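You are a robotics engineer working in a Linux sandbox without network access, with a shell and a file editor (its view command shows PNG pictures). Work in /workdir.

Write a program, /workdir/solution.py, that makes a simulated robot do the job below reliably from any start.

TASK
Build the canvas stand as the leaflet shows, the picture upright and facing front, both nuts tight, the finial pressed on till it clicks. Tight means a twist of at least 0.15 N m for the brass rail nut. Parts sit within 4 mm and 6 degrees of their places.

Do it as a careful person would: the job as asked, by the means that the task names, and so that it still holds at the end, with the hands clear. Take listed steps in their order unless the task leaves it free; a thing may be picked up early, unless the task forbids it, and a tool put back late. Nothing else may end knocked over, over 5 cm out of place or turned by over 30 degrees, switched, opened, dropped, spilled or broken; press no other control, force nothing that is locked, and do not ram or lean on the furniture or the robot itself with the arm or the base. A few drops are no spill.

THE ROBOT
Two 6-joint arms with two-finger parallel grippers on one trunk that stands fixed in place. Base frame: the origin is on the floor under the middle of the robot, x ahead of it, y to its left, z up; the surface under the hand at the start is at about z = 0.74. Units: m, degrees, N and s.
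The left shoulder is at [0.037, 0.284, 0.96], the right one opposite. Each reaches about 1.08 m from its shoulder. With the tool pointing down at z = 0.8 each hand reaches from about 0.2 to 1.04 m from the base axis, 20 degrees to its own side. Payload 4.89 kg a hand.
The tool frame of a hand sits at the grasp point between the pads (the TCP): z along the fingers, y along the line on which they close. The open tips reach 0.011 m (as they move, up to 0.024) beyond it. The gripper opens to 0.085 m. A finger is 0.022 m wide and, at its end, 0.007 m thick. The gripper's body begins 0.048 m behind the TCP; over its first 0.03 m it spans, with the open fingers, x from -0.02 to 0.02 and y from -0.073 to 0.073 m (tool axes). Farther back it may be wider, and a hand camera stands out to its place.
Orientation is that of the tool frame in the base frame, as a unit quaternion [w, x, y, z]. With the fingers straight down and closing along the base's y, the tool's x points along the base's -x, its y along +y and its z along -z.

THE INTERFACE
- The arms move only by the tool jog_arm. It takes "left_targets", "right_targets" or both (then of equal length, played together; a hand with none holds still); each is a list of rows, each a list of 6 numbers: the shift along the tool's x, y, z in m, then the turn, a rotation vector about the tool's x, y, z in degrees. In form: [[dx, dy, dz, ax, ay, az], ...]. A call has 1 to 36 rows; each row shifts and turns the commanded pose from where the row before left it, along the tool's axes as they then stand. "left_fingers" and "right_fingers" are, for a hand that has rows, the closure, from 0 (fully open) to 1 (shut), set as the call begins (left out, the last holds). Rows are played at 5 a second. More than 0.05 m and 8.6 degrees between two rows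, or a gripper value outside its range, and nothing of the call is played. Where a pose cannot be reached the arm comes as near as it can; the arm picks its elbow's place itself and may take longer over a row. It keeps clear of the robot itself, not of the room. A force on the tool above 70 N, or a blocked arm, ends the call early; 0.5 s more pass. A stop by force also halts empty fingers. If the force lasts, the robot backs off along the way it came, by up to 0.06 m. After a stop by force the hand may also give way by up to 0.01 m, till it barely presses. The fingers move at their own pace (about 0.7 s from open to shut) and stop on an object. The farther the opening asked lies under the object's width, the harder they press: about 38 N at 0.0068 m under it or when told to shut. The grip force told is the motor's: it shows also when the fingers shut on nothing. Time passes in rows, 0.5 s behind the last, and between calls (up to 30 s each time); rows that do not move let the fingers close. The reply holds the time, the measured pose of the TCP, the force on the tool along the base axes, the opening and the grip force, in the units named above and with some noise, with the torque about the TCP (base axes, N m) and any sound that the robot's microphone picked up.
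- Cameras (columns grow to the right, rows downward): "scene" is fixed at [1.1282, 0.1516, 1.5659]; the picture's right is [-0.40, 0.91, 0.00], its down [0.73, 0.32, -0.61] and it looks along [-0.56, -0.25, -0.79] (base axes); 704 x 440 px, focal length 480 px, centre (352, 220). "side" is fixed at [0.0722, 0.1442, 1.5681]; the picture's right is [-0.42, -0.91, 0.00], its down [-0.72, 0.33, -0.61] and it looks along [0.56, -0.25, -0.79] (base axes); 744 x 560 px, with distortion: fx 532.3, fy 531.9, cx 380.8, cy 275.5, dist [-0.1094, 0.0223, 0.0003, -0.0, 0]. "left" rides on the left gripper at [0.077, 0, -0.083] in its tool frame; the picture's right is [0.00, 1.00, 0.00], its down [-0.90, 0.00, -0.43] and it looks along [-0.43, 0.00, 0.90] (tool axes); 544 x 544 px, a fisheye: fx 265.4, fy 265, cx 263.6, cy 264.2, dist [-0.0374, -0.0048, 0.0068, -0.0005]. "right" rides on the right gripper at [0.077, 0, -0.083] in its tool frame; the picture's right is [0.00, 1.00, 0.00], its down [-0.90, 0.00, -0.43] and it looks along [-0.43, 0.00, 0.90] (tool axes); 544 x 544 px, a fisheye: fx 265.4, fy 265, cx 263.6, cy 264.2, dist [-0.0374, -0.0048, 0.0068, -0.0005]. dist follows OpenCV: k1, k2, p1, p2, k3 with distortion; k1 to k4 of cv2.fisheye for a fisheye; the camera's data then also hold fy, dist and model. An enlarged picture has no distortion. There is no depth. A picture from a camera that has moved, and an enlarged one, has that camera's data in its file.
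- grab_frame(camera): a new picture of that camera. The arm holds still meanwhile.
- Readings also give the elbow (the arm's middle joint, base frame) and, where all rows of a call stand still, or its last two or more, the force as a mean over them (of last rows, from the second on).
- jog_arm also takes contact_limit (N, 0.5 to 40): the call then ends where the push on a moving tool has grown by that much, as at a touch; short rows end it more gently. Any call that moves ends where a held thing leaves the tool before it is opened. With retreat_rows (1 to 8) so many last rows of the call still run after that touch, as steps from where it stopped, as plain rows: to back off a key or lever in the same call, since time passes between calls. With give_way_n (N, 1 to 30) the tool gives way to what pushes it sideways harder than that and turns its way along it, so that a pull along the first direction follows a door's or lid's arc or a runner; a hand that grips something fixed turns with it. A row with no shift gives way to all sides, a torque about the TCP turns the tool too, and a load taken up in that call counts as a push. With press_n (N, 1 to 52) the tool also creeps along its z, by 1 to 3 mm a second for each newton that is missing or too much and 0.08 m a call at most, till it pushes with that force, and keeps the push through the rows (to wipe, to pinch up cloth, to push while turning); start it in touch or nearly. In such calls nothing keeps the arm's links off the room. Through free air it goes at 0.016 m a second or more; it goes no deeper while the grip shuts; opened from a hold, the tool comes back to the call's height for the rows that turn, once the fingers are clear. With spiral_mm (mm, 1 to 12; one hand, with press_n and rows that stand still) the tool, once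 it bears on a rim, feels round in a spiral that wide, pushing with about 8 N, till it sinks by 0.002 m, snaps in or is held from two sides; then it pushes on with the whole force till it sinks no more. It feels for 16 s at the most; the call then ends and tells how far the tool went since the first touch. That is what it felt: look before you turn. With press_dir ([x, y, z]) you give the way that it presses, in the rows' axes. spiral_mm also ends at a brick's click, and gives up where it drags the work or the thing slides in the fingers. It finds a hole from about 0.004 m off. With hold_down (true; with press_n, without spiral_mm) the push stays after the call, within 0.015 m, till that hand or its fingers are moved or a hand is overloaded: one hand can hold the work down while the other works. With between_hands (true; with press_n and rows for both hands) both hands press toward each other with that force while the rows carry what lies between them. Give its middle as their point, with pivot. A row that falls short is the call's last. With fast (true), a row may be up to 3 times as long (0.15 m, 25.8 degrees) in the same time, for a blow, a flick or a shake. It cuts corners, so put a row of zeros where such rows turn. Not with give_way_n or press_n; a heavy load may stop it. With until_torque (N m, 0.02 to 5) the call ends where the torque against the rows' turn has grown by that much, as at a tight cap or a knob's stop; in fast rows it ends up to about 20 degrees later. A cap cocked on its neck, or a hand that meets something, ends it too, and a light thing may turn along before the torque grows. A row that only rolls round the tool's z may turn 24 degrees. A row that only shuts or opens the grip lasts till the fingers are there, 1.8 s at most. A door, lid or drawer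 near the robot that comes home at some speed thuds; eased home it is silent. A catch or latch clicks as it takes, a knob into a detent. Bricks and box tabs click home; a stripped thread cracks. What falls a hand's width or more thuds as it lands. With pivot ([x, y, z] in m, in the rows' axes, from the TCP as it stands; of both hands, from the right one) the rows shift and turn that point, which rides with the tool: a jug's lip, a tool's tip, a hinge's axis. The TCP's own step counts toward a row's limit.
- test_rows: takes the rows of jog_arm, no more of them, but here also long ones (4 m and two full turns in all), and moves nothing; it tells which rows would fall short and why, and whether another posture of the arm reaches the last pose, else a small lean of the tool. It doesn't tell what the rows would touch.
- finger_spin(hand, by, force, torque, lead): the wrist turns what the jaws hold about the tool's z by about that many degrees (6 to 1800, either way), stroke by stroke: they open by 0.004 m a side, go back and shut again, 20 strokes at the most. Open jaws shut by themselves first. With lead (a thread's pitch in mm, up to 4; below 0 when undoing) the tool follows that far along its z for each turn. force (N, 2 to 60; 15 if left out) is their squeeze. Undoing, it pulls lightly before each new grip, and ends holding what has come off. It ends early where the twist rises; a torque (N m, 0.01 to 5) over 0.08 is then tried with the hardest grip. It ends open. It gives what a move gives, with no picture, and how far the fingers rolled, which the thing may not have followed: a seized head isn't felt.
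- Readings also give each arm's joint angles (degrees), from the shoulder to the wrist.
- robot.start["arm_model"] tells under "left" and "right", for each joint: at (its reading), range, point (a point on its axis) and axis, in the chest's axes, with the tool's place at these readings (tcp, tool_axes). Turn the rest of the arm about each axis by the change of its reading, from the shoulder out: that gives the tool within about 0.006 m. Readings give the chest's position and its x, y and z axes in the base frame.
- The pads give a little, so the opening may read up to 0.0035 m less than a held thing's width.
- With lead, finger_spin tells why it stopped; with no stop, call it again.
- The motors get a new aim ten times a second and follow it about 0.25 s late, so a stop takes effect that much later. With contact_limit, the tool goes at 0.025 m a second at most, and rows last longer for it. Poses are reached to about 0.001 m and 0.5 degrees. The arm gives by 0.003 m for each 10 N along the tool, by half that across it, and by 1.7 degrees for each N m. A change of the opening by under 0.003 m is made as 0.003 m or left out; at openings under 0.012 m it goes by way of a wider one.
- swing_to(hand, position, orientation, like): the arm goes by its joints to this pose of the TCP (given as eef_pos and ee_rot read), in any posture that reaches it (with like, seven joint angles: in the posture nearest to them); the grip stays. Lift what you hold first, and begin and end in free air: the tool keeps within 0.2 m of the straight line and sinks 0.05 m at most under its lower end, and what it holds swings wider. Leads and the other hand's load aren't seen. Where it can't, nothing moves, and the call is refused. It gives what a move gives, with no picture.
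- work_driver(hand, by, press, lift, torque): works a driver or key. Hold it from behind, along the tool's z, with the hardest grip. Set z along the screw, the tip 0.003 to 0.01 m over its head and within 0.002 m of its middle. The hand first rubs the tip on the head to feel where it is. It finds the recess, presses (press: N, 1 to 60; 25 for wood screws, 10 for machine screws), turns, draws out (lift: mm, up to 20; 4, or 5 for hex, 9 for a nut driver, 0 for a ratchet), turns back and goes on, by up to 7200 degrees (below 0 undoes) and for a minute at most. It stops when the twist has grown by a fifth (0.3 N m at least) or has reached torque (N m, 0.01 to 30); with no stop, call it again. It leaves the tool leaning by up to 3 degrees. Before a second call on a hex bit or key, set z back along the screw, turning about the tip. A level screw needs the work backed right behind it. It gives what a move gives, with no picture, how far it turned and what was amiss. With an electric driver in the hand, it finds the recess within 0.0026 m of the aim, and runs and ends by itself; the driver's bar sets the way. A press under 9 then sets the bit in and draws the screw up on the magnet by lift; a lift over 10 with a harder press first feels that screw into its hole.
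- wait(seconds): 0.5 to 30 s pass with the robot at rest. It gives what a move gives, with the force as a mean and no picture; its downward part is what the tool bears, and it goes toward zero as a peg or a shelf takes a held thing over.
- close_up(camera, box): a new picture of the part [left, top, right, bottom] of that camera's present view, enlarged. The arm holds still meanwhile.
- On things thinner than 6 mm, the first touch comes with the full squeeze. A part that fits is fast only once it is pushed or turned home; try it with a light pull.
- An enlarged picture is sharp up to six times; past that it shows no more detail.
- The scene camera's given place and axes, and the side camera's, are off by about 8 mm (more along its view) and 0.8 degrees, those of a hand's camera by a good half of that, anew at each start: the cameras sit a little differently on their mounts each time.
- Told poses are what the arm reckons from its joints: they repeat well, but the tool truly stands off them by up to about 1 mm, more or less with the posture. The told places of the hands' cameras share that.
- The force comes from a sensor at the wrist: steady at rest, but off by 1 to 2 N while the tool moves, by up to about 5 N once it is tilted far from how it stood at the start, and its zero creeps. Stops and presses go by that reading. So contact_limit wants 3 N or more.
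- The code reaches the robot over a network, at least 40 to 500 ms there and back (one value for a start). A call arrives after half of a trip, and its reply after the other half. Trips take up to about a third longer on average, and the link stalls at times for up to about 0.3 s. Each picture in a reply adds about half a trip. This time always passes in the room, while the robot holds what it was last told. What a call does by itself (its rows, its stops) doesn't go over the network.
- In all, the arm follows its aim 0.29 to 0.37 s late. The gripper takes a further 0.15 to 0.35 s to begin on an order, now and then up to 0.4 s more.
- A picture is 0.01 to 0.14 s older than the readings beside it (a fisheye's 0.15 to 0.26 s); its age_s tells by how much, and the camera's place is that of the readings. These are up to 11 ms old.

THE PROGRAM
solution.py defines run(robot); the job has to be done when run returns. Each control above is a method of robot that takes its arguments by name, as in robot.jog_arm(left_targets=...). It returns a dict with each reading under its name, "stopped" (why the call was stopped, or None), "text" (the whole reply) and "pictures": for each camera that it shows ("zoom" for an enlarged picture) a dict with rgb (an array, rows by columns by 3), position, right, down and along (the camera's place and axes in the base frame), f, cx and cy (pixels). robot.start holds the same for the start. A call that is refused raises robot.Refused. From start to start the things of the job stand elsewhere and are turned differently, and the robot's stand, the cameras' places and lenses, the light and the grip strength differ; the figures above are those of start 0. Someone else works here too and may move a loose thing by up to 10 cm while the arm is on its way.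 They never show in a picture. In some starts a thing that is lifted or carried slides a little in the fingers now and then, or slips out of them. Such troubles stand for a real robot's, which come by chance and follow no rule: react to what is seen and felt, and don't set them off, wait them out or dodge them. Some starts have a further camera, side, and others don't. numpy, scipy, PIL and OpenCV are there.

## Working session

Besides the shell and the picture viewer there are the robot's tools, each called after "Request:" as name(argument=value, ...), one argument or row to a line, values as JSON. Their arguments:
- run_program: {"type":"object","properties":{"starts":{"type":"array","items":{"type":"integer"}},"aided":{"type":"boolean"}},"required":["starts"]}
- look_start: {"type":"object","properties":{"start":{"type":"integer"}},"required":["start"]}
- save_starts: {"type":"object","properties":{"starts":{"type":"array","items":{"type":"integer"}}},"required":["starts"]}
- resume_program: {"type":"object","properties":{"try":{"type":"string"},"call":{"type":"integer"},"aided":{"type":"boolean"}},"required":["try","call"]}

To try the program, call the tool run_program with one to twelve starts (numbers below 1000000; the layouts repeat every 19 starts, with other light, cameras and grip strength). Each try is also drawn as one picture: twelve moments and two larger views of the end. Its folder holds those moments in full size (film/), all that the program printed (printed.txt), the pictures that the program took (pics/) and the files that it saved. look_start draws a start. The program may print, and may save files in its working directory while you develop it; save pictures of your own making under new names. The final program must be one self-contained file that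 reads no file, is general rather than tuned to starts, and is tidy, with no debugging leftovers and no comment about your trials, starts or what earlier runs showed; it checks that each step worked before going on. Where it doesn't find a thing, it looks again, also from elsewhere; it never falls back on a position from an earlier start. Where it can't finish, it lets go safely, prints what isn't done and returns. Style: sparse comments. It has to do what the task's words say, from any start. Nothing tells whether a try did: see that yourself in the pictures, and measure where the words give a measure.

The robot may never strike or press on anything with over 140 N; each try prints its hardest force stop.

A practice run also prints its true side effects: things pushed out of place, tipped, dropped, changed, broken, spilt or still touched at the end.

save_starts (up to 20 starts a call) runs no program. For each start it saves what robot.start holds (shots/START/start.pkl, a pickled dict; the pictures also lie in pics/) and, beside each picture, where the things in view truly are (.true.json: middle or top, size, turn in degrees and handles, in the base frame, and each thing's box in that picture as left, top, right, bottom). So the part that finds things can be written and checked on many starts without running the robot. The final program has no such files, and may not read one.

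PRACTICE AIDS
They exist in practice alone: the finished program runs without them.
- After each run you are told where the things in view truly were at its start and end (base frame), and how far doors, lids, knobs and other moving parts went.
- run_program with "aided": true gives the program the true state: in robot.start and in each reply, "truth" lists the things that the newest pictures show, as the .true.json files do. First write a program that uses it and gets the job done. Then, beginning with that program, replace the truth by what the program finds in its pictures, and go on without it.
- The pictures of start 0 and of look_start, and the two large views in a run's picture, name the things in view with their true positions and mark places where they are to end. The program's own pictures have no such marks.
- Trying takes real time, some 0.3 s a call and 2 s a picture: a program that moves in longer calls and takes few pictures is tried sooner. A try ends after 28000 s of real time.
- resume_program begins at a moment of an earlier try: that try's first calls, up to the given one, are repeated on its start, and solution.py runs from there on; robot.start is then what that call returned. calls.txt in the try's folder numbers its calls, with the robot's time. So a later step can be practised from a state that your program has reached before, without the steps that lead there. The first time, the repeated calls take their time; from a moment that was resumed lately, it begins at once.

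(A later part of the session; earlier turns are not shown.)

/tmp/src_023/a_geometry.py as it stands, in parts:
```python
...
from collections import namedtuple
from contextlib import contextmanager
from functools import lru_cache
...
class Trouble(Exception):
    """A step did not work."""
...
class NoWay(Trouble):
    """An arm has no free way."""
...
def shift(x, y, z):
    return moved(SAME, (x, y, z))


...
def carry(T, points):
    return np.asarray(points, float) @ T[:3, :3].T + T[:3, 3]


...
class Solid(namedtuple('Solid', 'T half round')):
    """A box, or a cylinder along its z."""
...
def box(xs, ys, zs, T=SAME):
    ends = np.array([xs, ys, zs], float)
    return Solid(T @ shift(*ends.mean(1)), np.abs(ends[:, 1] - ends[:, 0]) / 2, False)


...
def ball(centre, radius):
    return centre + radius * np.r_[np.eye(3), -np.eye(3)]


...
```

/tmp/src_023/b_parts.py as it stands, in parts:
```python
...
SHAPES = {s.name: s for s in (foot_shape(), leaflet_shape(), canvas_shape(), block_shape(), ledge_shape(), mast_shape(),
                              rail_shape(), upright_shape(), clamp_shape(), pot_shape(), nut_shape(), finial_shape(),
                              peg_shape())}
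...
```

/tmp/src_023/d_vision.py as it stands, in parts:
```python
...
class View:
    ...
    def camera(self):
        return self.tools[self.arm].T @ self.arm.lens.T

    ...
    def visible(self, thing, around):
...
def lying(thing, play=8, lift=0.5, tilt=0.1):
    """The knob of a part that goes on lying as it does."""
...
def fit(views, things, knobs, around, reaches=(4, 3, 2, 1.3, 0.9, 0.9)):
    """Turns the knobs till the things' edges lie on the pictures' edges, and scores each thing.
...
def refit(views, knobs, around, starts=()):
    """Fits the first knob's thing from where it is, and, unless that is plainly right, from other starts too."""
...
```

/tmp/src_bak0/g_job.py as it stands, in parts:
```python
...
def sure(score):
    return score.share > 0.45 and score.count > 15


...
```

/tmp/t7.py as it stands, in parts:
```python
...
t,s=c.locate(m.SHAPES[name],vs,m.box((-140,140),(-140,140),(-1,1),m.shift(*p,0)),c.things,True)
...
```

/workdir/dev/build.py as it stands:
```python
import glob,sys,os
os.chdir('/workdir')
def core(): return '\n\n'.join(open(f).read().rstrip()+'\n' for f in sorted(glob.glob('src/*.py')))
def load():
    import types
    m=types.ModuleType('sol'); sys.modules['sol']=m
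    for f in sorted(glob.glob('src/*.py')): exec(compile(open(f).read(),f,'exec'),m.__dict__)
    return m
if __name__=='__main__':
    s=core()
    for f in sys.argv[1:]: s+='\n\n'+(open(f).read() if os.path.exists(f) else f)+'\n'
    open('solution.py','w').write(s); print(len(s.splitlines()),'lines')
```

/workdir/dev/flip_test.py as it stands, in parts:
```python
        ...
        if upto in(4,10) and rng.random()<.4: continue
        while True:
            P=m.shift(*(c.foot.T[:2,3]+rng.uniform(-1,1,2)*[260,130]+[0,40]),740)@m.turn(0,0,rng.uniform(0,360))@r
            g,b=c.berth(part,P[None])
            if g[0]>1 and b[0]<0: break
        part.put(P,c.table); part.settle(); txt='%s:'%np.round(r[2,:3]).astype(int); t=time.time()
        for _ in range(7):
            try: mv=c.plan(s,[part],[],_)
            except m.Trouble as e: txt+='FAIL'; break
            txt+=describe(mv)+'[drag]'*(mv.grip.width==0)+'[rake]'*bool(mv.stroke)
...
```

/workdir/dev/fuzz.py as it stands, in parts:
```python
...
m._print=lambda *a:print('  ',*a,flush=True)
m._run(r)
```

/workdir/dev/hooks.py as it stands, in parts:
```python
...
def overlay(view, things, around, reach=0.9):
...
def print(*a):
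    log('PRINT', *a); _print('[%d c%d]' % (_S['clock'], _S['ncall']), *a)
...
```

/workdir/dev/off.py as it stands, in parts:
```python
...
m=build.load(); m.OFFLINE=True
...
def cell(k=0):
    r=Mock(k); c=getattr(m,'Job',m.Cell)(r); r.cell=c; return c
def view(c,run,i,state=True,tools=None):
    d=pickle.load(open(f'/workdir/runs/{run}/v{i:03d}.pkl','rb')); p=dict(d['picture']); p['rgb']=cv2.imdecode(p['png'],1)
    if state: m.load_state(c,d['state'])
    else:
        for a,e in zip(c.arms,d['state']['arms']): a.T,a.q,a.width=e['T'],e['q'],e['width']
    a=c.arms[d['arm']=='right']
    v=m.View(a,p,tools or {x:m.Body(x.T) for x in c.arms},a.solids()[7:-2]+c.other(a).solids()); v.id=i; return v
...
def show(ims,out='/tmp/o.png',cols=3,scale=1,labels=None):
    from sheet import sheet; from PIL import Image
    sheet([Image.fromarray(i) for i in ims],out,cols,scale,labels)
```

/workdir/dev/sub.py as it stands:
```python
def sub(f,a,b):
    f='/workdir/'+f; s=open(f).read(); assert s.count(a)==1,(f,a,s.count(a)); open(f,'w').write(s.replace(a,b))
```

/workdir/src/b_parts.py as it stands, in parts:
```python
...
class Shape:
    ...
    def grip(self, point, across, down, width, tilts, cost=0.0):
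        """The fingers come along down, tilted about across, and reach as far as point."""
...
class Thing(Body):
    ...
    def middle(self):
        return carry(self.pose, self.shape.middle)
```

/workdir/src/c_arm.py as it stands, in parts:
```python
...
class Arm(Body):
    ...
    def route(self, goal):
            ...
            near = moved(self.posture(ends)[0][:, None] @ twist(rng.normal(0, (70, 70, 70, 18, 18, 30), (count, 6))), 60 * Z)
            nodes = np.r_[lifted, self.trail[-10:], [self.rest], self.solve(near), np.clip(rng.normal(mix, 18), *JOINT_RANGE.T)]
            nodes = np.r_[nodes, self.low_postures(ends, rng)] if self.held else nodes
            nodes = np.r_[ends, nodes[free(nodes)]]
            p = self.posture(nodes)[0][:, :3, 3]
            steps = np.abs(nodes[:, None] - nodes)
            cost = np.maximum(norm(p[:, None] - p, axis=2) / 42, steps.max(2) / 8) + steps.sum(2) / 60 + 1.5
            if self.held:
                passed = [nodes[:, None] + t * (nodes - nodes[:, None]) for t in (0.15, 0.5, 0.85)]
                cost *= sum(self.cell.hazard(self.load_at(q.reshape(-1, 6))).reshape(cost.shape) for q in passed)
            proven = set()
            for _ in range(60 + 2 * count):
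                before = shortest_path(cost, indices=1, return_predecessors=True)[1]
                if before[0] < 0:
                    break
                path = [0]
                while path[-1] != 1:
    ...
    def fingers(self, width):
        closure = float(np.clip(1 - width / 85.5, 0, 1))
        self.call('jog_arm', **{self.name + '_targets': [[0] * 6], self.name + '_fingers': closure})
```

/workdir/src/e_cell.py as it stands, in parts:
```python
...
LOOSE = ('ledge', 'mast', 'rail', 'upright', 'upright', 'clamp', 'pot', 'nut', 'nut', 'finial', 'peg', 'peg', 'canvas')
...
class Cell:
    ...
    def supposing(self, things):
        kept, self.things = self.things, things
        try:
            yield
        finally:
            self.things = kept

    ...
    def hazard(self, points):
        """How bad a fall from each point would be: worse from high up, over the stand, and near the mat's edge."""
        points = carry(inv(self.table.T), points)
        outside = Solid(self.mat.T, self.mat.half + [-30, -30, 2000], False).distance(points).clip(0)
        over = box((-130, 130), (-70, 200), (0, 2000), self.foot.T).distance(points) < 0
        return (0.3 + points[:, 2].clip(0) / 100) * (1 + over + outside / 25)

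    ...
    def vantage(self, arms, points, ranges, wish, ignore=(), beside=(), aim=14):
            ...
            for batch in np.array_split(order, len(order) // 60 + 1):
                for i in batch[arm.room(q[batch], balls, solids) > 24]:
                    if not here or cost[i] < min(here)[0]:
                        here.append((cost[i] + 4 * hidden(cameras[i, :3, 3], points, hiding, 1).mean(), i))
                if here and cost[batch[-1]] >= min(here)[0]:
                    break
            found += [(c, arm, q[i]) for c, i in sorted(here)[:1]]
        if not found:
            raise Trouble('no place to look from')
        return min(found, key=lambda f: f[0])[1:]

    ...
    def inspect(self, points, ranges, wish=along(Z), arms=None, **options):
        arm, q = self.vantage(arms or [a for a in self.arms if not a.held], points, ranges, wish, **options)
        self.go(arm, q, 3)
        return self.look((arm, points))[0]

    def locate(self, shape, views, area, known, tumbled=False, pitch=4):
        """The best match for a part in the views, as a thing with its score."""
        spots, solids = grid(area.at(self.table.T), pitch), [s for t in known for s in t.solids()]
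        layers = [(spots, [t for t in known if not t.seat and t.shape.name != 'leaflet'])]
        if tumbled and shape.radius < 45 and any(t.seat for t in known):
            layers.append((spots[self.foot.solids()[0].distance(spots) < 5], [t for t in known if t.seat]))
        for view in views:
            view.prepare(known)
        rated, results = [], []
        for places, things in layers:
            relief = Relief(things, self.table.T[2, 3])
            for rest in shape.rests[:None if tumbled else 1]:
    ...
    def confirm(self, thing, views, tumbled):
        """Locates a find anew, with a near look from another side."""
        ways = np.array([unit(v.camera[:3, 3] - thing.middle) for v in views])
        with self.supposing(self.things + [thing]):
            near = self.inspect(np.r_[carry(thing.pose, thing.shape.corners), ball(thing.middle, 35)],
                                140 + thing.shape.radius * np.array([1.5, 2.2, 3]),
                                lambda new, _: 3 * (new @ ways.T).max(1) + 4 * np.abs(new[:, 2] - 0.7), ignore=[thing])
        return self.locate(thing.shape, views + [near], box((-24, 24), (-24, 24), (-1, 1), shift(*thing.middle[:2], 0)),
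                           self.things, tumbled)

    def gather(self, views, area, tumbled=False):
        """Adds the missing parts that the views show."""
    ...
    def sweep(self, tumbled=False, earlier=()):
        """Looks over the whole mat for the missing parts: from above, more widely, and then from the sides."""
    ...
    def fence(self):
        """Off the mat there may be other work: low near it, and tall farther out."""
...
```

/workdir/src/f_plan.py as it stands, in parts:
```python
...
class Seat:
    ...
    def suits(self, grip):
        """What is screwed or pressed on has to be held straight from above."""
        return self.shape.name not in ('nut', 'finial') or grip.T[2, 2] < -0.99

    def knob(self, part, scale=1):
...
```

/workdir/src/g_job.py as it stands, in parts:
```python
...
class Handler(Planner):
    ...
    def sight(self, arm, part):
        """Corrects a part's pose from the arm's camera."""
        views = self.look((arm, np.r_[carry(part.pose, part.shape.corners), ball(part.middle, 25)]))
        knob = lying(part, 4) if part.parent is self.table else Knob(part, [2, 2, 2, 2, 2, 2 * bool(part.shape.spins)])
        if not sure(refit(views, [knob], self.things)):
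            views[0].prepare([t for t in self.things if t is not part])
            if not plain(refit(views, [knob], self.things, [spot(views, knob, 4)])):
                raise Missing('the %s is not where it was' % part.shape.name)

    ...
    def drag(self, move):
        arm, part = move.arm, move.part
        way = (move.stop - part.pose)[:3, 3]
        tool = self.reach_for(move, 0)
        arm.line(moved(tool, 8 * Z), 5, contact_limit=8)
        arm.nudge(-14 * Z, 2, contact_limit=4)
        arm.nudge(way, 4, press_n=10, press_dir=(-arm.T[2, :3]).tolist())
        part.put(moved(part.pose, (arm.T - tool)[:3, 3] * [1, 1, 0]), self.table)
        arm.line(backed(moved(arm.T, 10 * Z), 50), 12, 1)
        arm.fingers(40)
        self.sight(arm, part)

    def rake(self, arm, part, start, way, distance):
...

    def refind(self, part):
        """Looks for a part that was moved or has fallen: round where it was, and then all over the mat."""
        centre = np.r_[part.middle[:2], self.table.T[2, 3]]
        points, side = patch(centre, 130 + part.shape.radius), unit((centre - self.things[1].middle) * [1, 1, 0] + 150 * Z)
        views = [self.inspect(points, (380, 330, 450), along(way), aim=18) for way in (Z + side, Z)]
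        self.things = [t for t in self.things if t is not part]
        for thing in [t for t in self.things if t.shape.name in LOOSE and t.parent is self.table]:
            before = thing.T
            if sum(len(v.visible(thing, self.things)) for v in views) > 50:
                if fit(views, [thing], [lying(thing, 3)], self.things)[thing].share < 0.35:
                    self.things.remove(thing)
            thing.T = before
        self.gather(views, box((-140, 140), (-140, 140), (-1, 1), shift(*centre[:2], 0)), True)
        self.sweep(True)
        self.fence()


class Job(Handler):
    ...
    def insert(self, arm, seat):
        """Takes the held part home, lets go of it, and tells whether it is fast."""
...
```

```bash
cd /workdir; python3 - <<'E' | tail
import sys; sys.path.insert(0,'dev')
from sub import sub
sub('src/f_plan.py','''        return self.shape.name not in ('nut', 'finial') or grip.T[2, 2] < -0.99
''','''        return grip.cost < CORNERED and (self.shape.name not in ('nut', 'finial') or grip.T[2, 2] < -0.99)
''')
sub('src/g_job.py','''        if not sure(refit(views, [knob], self.things)):
            views[0].prepare''','''        if not sure(refit(views, [knob], self.things)) and len(views[0].visible(part, self.things)) > 24:
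            views[0].prepare''')
sub('src/g_job.py','''        """Corrects a part's pose from the arm's camera."""''','''        """Corrects a part's pose from the arm's camera, unless the fingers hide it."""''')
sub('src/g_job.py','''        arm.fingers(40)
        self.sight(arm, part)
''','''        arm.fingers(40)
        self.refind(part)
''')
sub('src/g_job.py','''        self.things = [t for t in self.things if t is not part]
        for thing in [t for t in self.things if t.shape.name in LOOSE and t.parent is self.table]:
            before = thing.T
            if sum(len(v.visible(thing, self.things)) for v in views) > 50:
                if fit(views, [thing], [lying(thing, 3)], self.things)[thing].share < 0.35:
                    self.things.remove(thing)
            thing.T = before
        self.gather(views, box((-140, 140), (-140, 140), (-1, 1), shift(*centre[:2], 0)), True)
        self.sweep(True)
''','''        area, self.things = box((-140, 140), (-140, 140), (-1, 1), shift(*centre[:2], 0)), [t for t in self.things if t is not part]
        others = [t for t in self.things if t.shape.name in LOOSE and t.parent is self.table]
        self.gather(views, area, True)
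        knocked = [t for t in others if self.gone(t, views)]
        if knocked:
            self.things = [t for t in self.things if t not in knocked]
            self.gather(views, area, True)
        self.sweep(True)
''')
sub('src/g_job.py','''    def refind(self, part):
''','''    def gone(self, thing, views):
        """Whether the views show the thing's place, and not the thing."""
        before, shown = thing.T, sum(len(v.visible(thing, self.things)) for v in views) > 50
        absent = shown and fit(views, [thing], [lying(thing, 3)], self.things)[thing].share < 0.35
        thing.T = before
        return absent

    def refind(self, part):
''')
sub('src/e_cell.py',"raise Trouble('no place to look from')","raise NoWay('no place to look from')")
sub('src/e_cell.py','''        with self.supposing(self.things + [thing]):
            near = self.inspect(np.r_[carry(thing.pose, thing.shape.corners), ball(thing.middle, 35)],
                                140 + thing.shape.radius * np.array([1.5, 2.2, 3]),
                                lambda new, _: 3 * (new @ ways.T).max(1) + 4 * np.abs(new[:, 2] - 0.7), ignore=[thing])
        return self.locate(thing.shape, views + [near], box((-24, 24), (-24, 24), (-1, 1), shift(*thing.middle[:2], 0)),
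                           self.things, tumbled)
''','''        points, ranges = np.r_[carry(thing.pose, thing.shape.corners), ball(thing.middle, 35)], 140 + thing.shape.radius * np.array([1.5, 2.2, 3])

        def wish(new, _):
            return 3 * (new @ ways.T).max(1) + 4 * np.abs(new[:, 2] - 0.7)

        with self.supposing(self.things + [thing]), suppress(NoWay):
            views = views + [self.inspect(points, ranges, wish, ignore=[thing])]
        return self.locate(thing.shape, views, box((-24, 24), (-24, 24), (-1, 1), shift(*thing.middle[:2], 0)), self.things, tumbled)
''')
sub('src/a_geometry.py','from contextlib import contextmanager','from contextlib import contextmanager, suppress')
sub('src/e_cell.py',"if not t.seat and t.shape.name != 'leaflet'])]","if not t.seat and t.shape.name not in ('leaflet', 'canvas')])]")
E
cat /tmp/t7.py | head -30; grep -n "view 8[23] " runs/023_start116/log.txt
```

```text
import sys,glob; sys.path.insert(0,'/workdir/dev')
from off import *
lg=m.log; m.log=lambda *a:(lg(*a) if a[0] in('locate',) else None)
run,name,ids,p='022_start108','nut',(103,104),(714,8)
c=cell(0); view(c,run,ids[0])
lost=max([t for t in c.things if t.shape.name=='nut'],key=lambda t:t.middle[2]); c.things.remove(lost)
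vs=[view(c,run,i,False) for i in ids]
t,s=c.locate(m.SHAPES[name],vs,m.box((-140,140),(-140,140),(-1,1),m.shift(*p,0)),c.things,True)
print(t.perched, t.T)
show([m.overlay(v,[t],c.things) for v in vs],cols=2)
661: 544.9 c224 view 82 right f 401.7 eye [ 368.    41.  1083.8] faint 3.2 cam-tcp [ 0.  -0.6  0.4]
666: 551.4 c226 view 83 right f 482.1 eye [ 542.6  -97.7 1180.4] faint 3.4 cam-tcp [ 0.3 -0.4  0.2]
```

```bash
cd /workdir; cat > /tmp/t23.py <<'E'
import sys,glob; sys.path.insert(0,'/workdir/dev')
from off import *
lg=m.log; m.log=lambda *a:(lg(*a) if a[0] in('locate',) else None)
run,name,ids='023_start116','ledge',(82,83)
c=cell(0); view(c,run,ids[0])
lost=max([t for t in c.things if t.shape.name==name],key=lambda t:t.middle[2]); p=lost.middle[:2]; print(p); c.things.remove(lost)
vs=[view(c,run,i,False) for i in ids]
t,s=c.locate(m.SHAPES[name],vs,m.box((-140,140),(-140,140),(-1,1),m.shift(*p,0)),c.things,True)
vs2=[view(c,run,i,False) for i in (85,86,87,88)]
t2,s=c.locate(m.SHAPES[name],vs2,m.Solid(c.mat.T,c.mat.half+[70,70,0],False),c.things,True)
show([m.overlay(v,[t],c.things) for v in vs]+[m.overlay(v,[t2],c.things) for v in vs2],cols=3,scale=.6)
E
python3 /tmp/t23.py | tail
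```

```text
[448.4 -97.2]
   0.0 c3 locate ledge [82, 83] (0.25 0.22 87) [ 444.3 -236.4  844.1] [-0.0, -0.0, -1.0] [-1. -0. -0.] 17.3s
   0.0 c7 locate ledge [85, 86, 87, 88] (0.92 0.83 351) [293.9  -5.8 767.5] [-0.42, -0.89, 0.16] [ 0.2 -0.  -1. ] 94.9s
```

View /tmp/o.png

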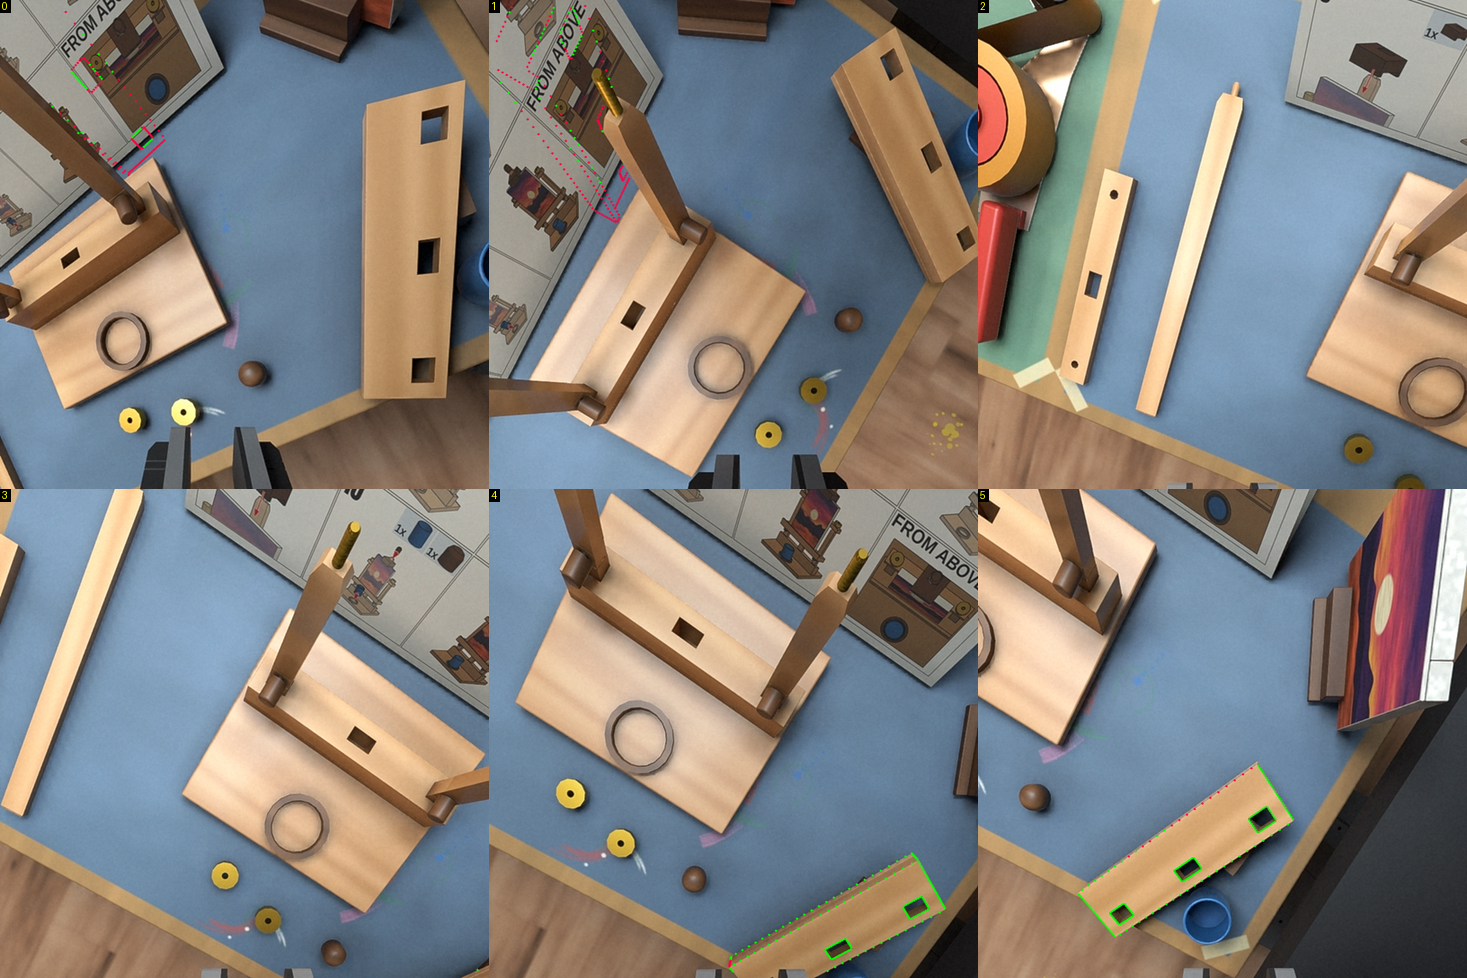

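```bash
cd /workdir; python3 - <<'E' | tail
import sys; sys.path.insert(0,'dev')
from sub import sub
sub('src/g_job.py','''        self.gather(views, area, True)
        knocked = [t for t in others if self.gone(t, views)]
        if knocked:
            self.things = [t for t in self.things if t not in knocked]
            self.gather(views, area, True)
        self.sweep(True)
        self.fence()
''','''        while True:
            self.gather(views, area, True)
            self.sweep(True)
            knocked, others = [t for t in others if self.gone(t, views)], []
            if not knocked:
                return self.fence()
            self.things = [t for t in self.things if t not in knocked]
''')
E
(timeout 550 python3 dev/fuzz.py 10 1 0 2>&1 | tail -20) & (timeout 550 python3 dev/fuzz.py 3 2 0.1 2>&1 | tail -50 > /tmp/f2.txt); wait; cat /tmp/f2.txt; grep route /tmp/fuzz1.log | awk '{print $NF}' | sort -n | tail -5
```

```text
  done upright 3s
  done upright 2s
  done peg 4s
  done peg 3s
  done ledge 1s
  done rail 16s
  done nut 4s
  done nut 7s
  done mast 8s
  done canvas 1s
  done clamp 5s
  done pot 3s
  done finial 2s
   [775 c314] The canvas stand is built.
  done upright 2s
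  done upright 3s
   [83 c37] Setback: the fingers met something above the peg
   [128 c55] Setback: the fingers did not get the peg
   [190 c80] Setback: the fingers did not get the peg
  done peg 53s
  done peg 3s
   [352 c143] Setback: the fingers met something above the ledge
  done ledge 21s
  done rail 2s
  done nut 7s
  done nut 6s
  done mast 6s
   [676 c281] Setback: the fingers did not get the canvas
   [698 c287] Setback: no picture shows on the canvas
  done canvas 12s
  done clamp 5s
  done pot 2s
  done finial 10s
   [876 c368] The canvas stand is built.
1.7s
2.5s
2.7s
3.8s
6.9s
```

```bash
cd /workdir; sed 's/^m._run(r)/paths=[]\n_pl=m.Arm.play\ndef pl(self,poses,**o):\n    if self.held and not o and len(poses)>3: paths.append((self.held.shape.name,np.array([m.carry(T@self.held.T,self.held.shape.middle) for T in [self.T]+poses])))\n    return _pl(self,poses,**o)\nm.Arm.play=pl\nm._run(r)\nim=np.full((900,900,3),255,np.uint8)\nfor s in [c.mat.at(c.table.T)]+c.foot.solids()[:2]+c.things[1].solids()[:1]: cv2.polylines(im,[cv2.convexHull(np.int32((s.corners()[:,:2]-[200,-420])*[1,1]))],True,(0,0,0),1)\nfor i,(n,P) in enumerate(paths):\n    if m.norm(P[-1]-P[0])<60: continue\n    for a,b in zip(P,P[1:]):\n        h=np.clip((b[2]-740)\/300,0,1); cv2.line(im,tuple(np.int32(a[:2]-[200,-420]).tolist()),tuple(np.int32(b[:2]-[200,-420]).tolist()),(int(255*(1-h)),0,int(255*h)),2)\n    cv2.putText(im,n,tuple(np.int32(P[0,:2]-[200,-420]).tolist()),0,.5,(0,0,0)); print(n,len(P),(P[:,2]-740).round().astype(int).tolist())\ncv2.imwrite("\/tmp\/p%d.png"%k,im[:700])/' dev/fuzz.py > /tmp/fuzzp.py; (python3 /tmp/fuzzp.py 9 1 0 2>&1 | grep -v done | cut -c1-200| tail -22 > /tmp/f1.txt) & python3 /tmp/fuzzp.py 14 2 0 2>&1 | grep -v done | cut -c1-200| tail -22; wait; cat /tmp/f1.txt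; python3 -c "
from PIL import Image
a,b=Image.open('/tmp/p9.png'),Image.open('/tmp/p14.png'); o=Image.new('RGB',(1800,700)); o.paste(a,(0,0)); o.paste(b,(900,0)); o.save('/tmp/o.png')"
```

```text
   [722 c298] The canvas stand is built.
upright 19 [62, 88, 100, 100, 95, 94, 96, 102, 114, 130, 151, 174, 189, 189, 183, 178, 177, 177, 177]
upright 30 [62, 64, 67, 70, 74, 78, 82, 86, 90, 95, 100, 106, 111, 117, 123, 129, 135, 142, 148, 155, 162, 169, 176, 180, 180, 178, 177, 177, 177, 177]
peg 18 [62, 71, 80, 89, 97, 97, 93, 91, 92, 96, 102, 111, 119, 119, 92, 82, 82, 82]
peg 23 [73, 68, 64, 62, 62, 64, 68, 73, 80, 88, 96, 96, 91, 86, 81, 77, 73, 70, 67, 64, 62, 62, 62]
peg 10 [62, 57, 53, 50, 50, 50, 70, 82, 82, 82]
ledge 18 [66, 101, 133, 162, 189, 213, 235, 236, 236, 248, 256, 263, 266, 268, 266, 264, 264, 264]
rail 24 [62, 59, 58, 60, 63, 63, 82, 102, 124, 148, 169, 192, 215, 235, 235, 245, 252, 257, 260, 260, 259, 258, 258, 258]
nut 29 [63, 69, 74, 77, 78, 78, 76, 74, 74, 92, 111, 130, 151, 172, 193, 216, 238, 247, 247, 251, 255, 257, 259, 260, 260, 259, 258, 258, 258]
nut 33 [62, 65, 67, 69, 72, 72, 72, 65, 59, 59, 63, 66, 70, 73, 76, 76, 94, 112, 130, 148, 167, 186, 205, 224, 243, 263, 282, 282, 273, 265, 258, 258, 258]
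mast 20 [61, 68, 74, 79, 82, 85, 87, 87, 87, 72, 62, 57, 58, 63, 63, 62, 61, 61, 61, 61]
mast 24 [61, 90, 122, 138, 138, 154, 172, 192, 214, 239, 266, 295, 327, 360, 396, 417, 417, 410, 403, 395, 387, 387, 387, 387]
canvas 20 [153, 154, 151, 143, 131, 130, 130, 147, 166, 184, 204, 212, 212, 222, 228, 230, 227, 222, 222, 222]
clamp 25 [68, 73, 78, 83, 88, 93, 98, 103, 108, 111, 111, 140, 171, 203, 237, 272, 308, 345, 356, 356, 354, 350, 345, 345, 345]
pot 29 [80, 80, 81, 81, 81, 82, 82, 82, 82, 82, 82, 82, 80, 77, 75, 73, 71, 69, 67, 67, 70, 74, 76, 76, 74, 72, 71, 71, 71]
finial 16 [66, 73, 73, 114, 154, 197, 242, 283, 316, 316, 328, 338, 346, 349, 349, 349]
   [719 c293] The canvas stand is built.
upright 15 [62, 66, 75, 89, 108, 132, 159, 190, 207, 207, 193, 181, 177, 177, 177]
upright 22 [62, 61, 65, 73, 86, 93, 93, 109, 130, 155, 181, 208, 208, 199, 192, 186, 182, 179, 177, 177, 177, 177]
peg 30 [74, 87, 95, 95, 91, 88, 85, 82, 79, 76, 73, 71, 69, 67, 65, 63, 62, 61, 60, 59, 59, 58, 58, 59, 59, 60, 61, 62, 62, 62]
peg 30 [62, 58, 54, 51, 48, 46, 44, 42, 41, 40, 40, 39, 39, 40, 40, 41, 42, 43, 45, 46, 48, 50, 52, 53, 53, 67, 81, 82, 82, 82]
peg 25 [73, 70, 68, 65, 63, 60, 58, 56, 55, 53, 52, 52, 51, 51, 51, 52, 52, 54, 55, 57, 59, 61, 62, 62, 62]
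peg 25 [62, 55, 50, 46, 43, 42, 41, 43, 45, 49, 55, 61, 69, 75, 75, 64, 57, 54, 54, 54, 65, 76, 82, 82, 82]
ledge 17 [66, 99, 132, 167, 204, 241, 258, 258, 265, 269, 272, 272, 270, 266, 264, 264, 264]
rail 44 [62, 65, 67, 70, 73, 75, 78, 81, 84, 87, 90, 93, 96, 100, 103, 107, 111, 115, 120, 124, 129, 134, 139, 145, 150, 156, 162, 168, 174, 178, 178, 186, 193, 200, 208, 215, 223, 231, 238, 246, 253,
nut 31 [63, 63, 63, 63, 63, 63, 63, 63, 63, 63, 63, 63, 63, 63, 63, 63, 63, 63, 63, 63, 63, 63, 63, 63, 63, 63, 63, 63, 62, 62, 62]
nut 22 [62, 75, 89, 104, 120, 138, 156, 156, 155, 155, 153, 152, 150, 149, 149, 181, 210, 235, 257, 258, 258, 258]
nut 21 [62, 69, 75, 82, 88, 94, 100, 105, 107, 107, 146, 185, 226, 247, 247, 253, 257, 258, 258, 258, 258]
mast 40 [61, 63, 65, 67, 69, 70, 70, 70, 81, 92, 103, 113, 123, 132, 142, 150, 155, 155, 158, 161, 163, 165, 167, 169, 170, 170, 202, 231, 260, 290, 321, 352, 383, 415, 425, 425, 397, 387, 387, 387]
canvas 20 [153, 160, 167, 174, 181, 189, 196, 204, 212, 221, 229, 238, 238, 236, 233, 229, 223, 222, 222, 222]
clamp 24 [68, 77, 87, 97, 109, 121, 133, 146, 160, 162, 162, 182, 204, 229, 256, 286, 313, 323, 323, 332, 341, 345, 345, 345]
pot 12 [80, 83, 85, 85, 82, 78, 74, 74, 73, 71, 71, 71]
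finial 34 [66, 65, 64, 63, 62, 61, 60, 59, 58, 57, 57, 56, 56, 55, 55, 75, 96, 118, 139, 160, 160, 180, 203, 228, 255, 285, 312, 321, 321, 333, 343, 349, 349, 349]
```

View /tmp/o.png

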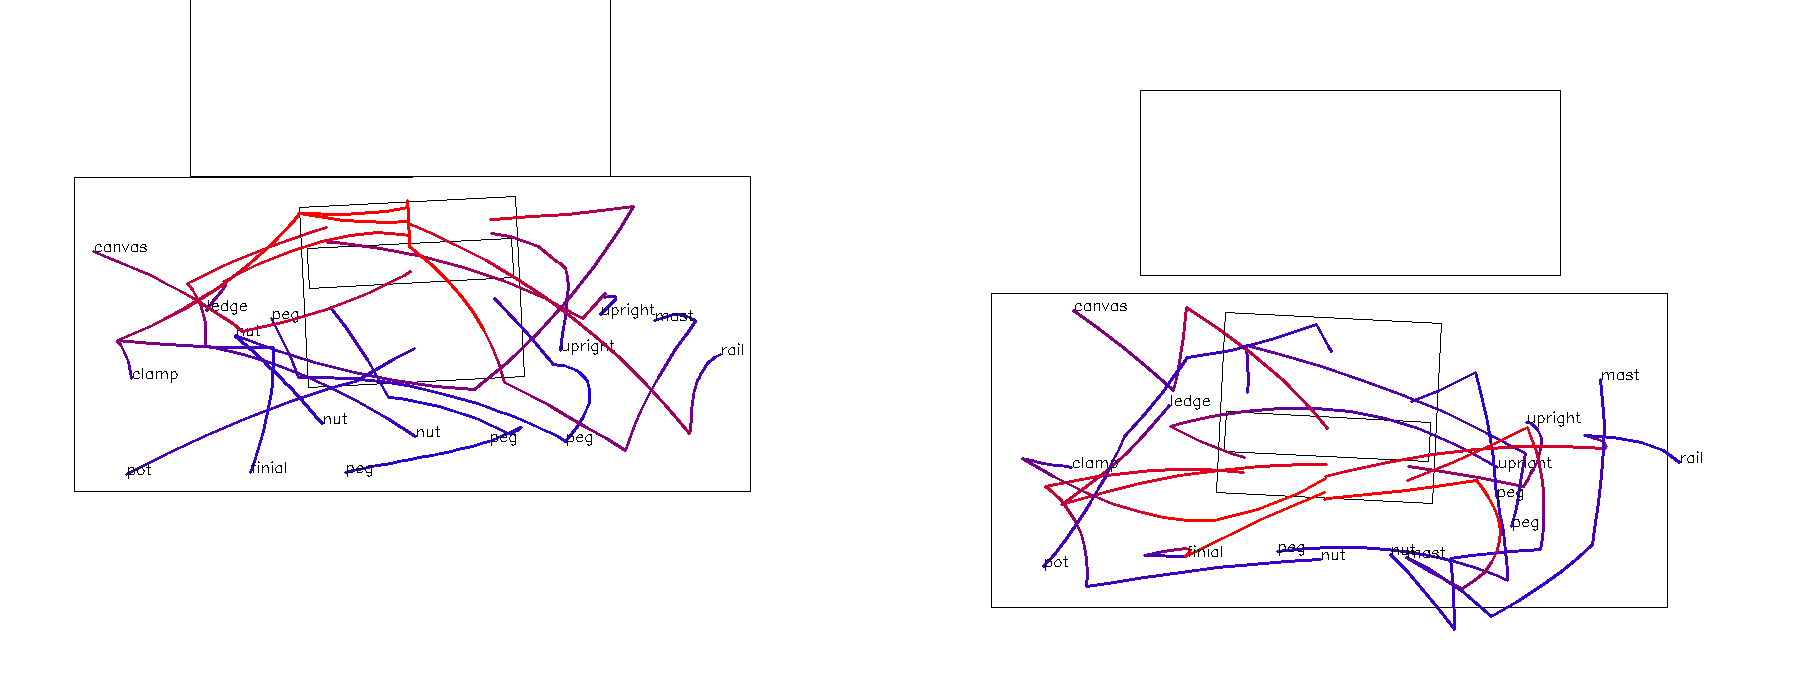

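```bash
cd /workdir; python3 - <<'E' | tail
import sys; sys.path.insert(0,'dev')
from sub import sub
sub('src/c_arm.py','for t in (0.15, 0.5, 0.85)]','for t in (0.03, 0.35, 0.65, 0.97)]')
sub('src/e_cell.py','self.mat.half + [-30, -30, 2000], False)','self.mat.half + [-30, -55, 2000], False)')
sub('src/e_cell.py','outside / 25)','outside / 15)')
E
timeout 550 python3 dev/fuzz.py 14 1 0 2>&1 | tail -2; python3 dev/build.py dev/hooks.py; rm -rf /tmp/src_024; cp -r src /tmp/src_024; df -h /workdir | tail -1; du -sh runs
```

```text
  done finial 2s
   [739 c309] The canvas stand is built.
2273 lines
/dev/vda        252G  7.9G   74G  10% /
6.3G	runs
```

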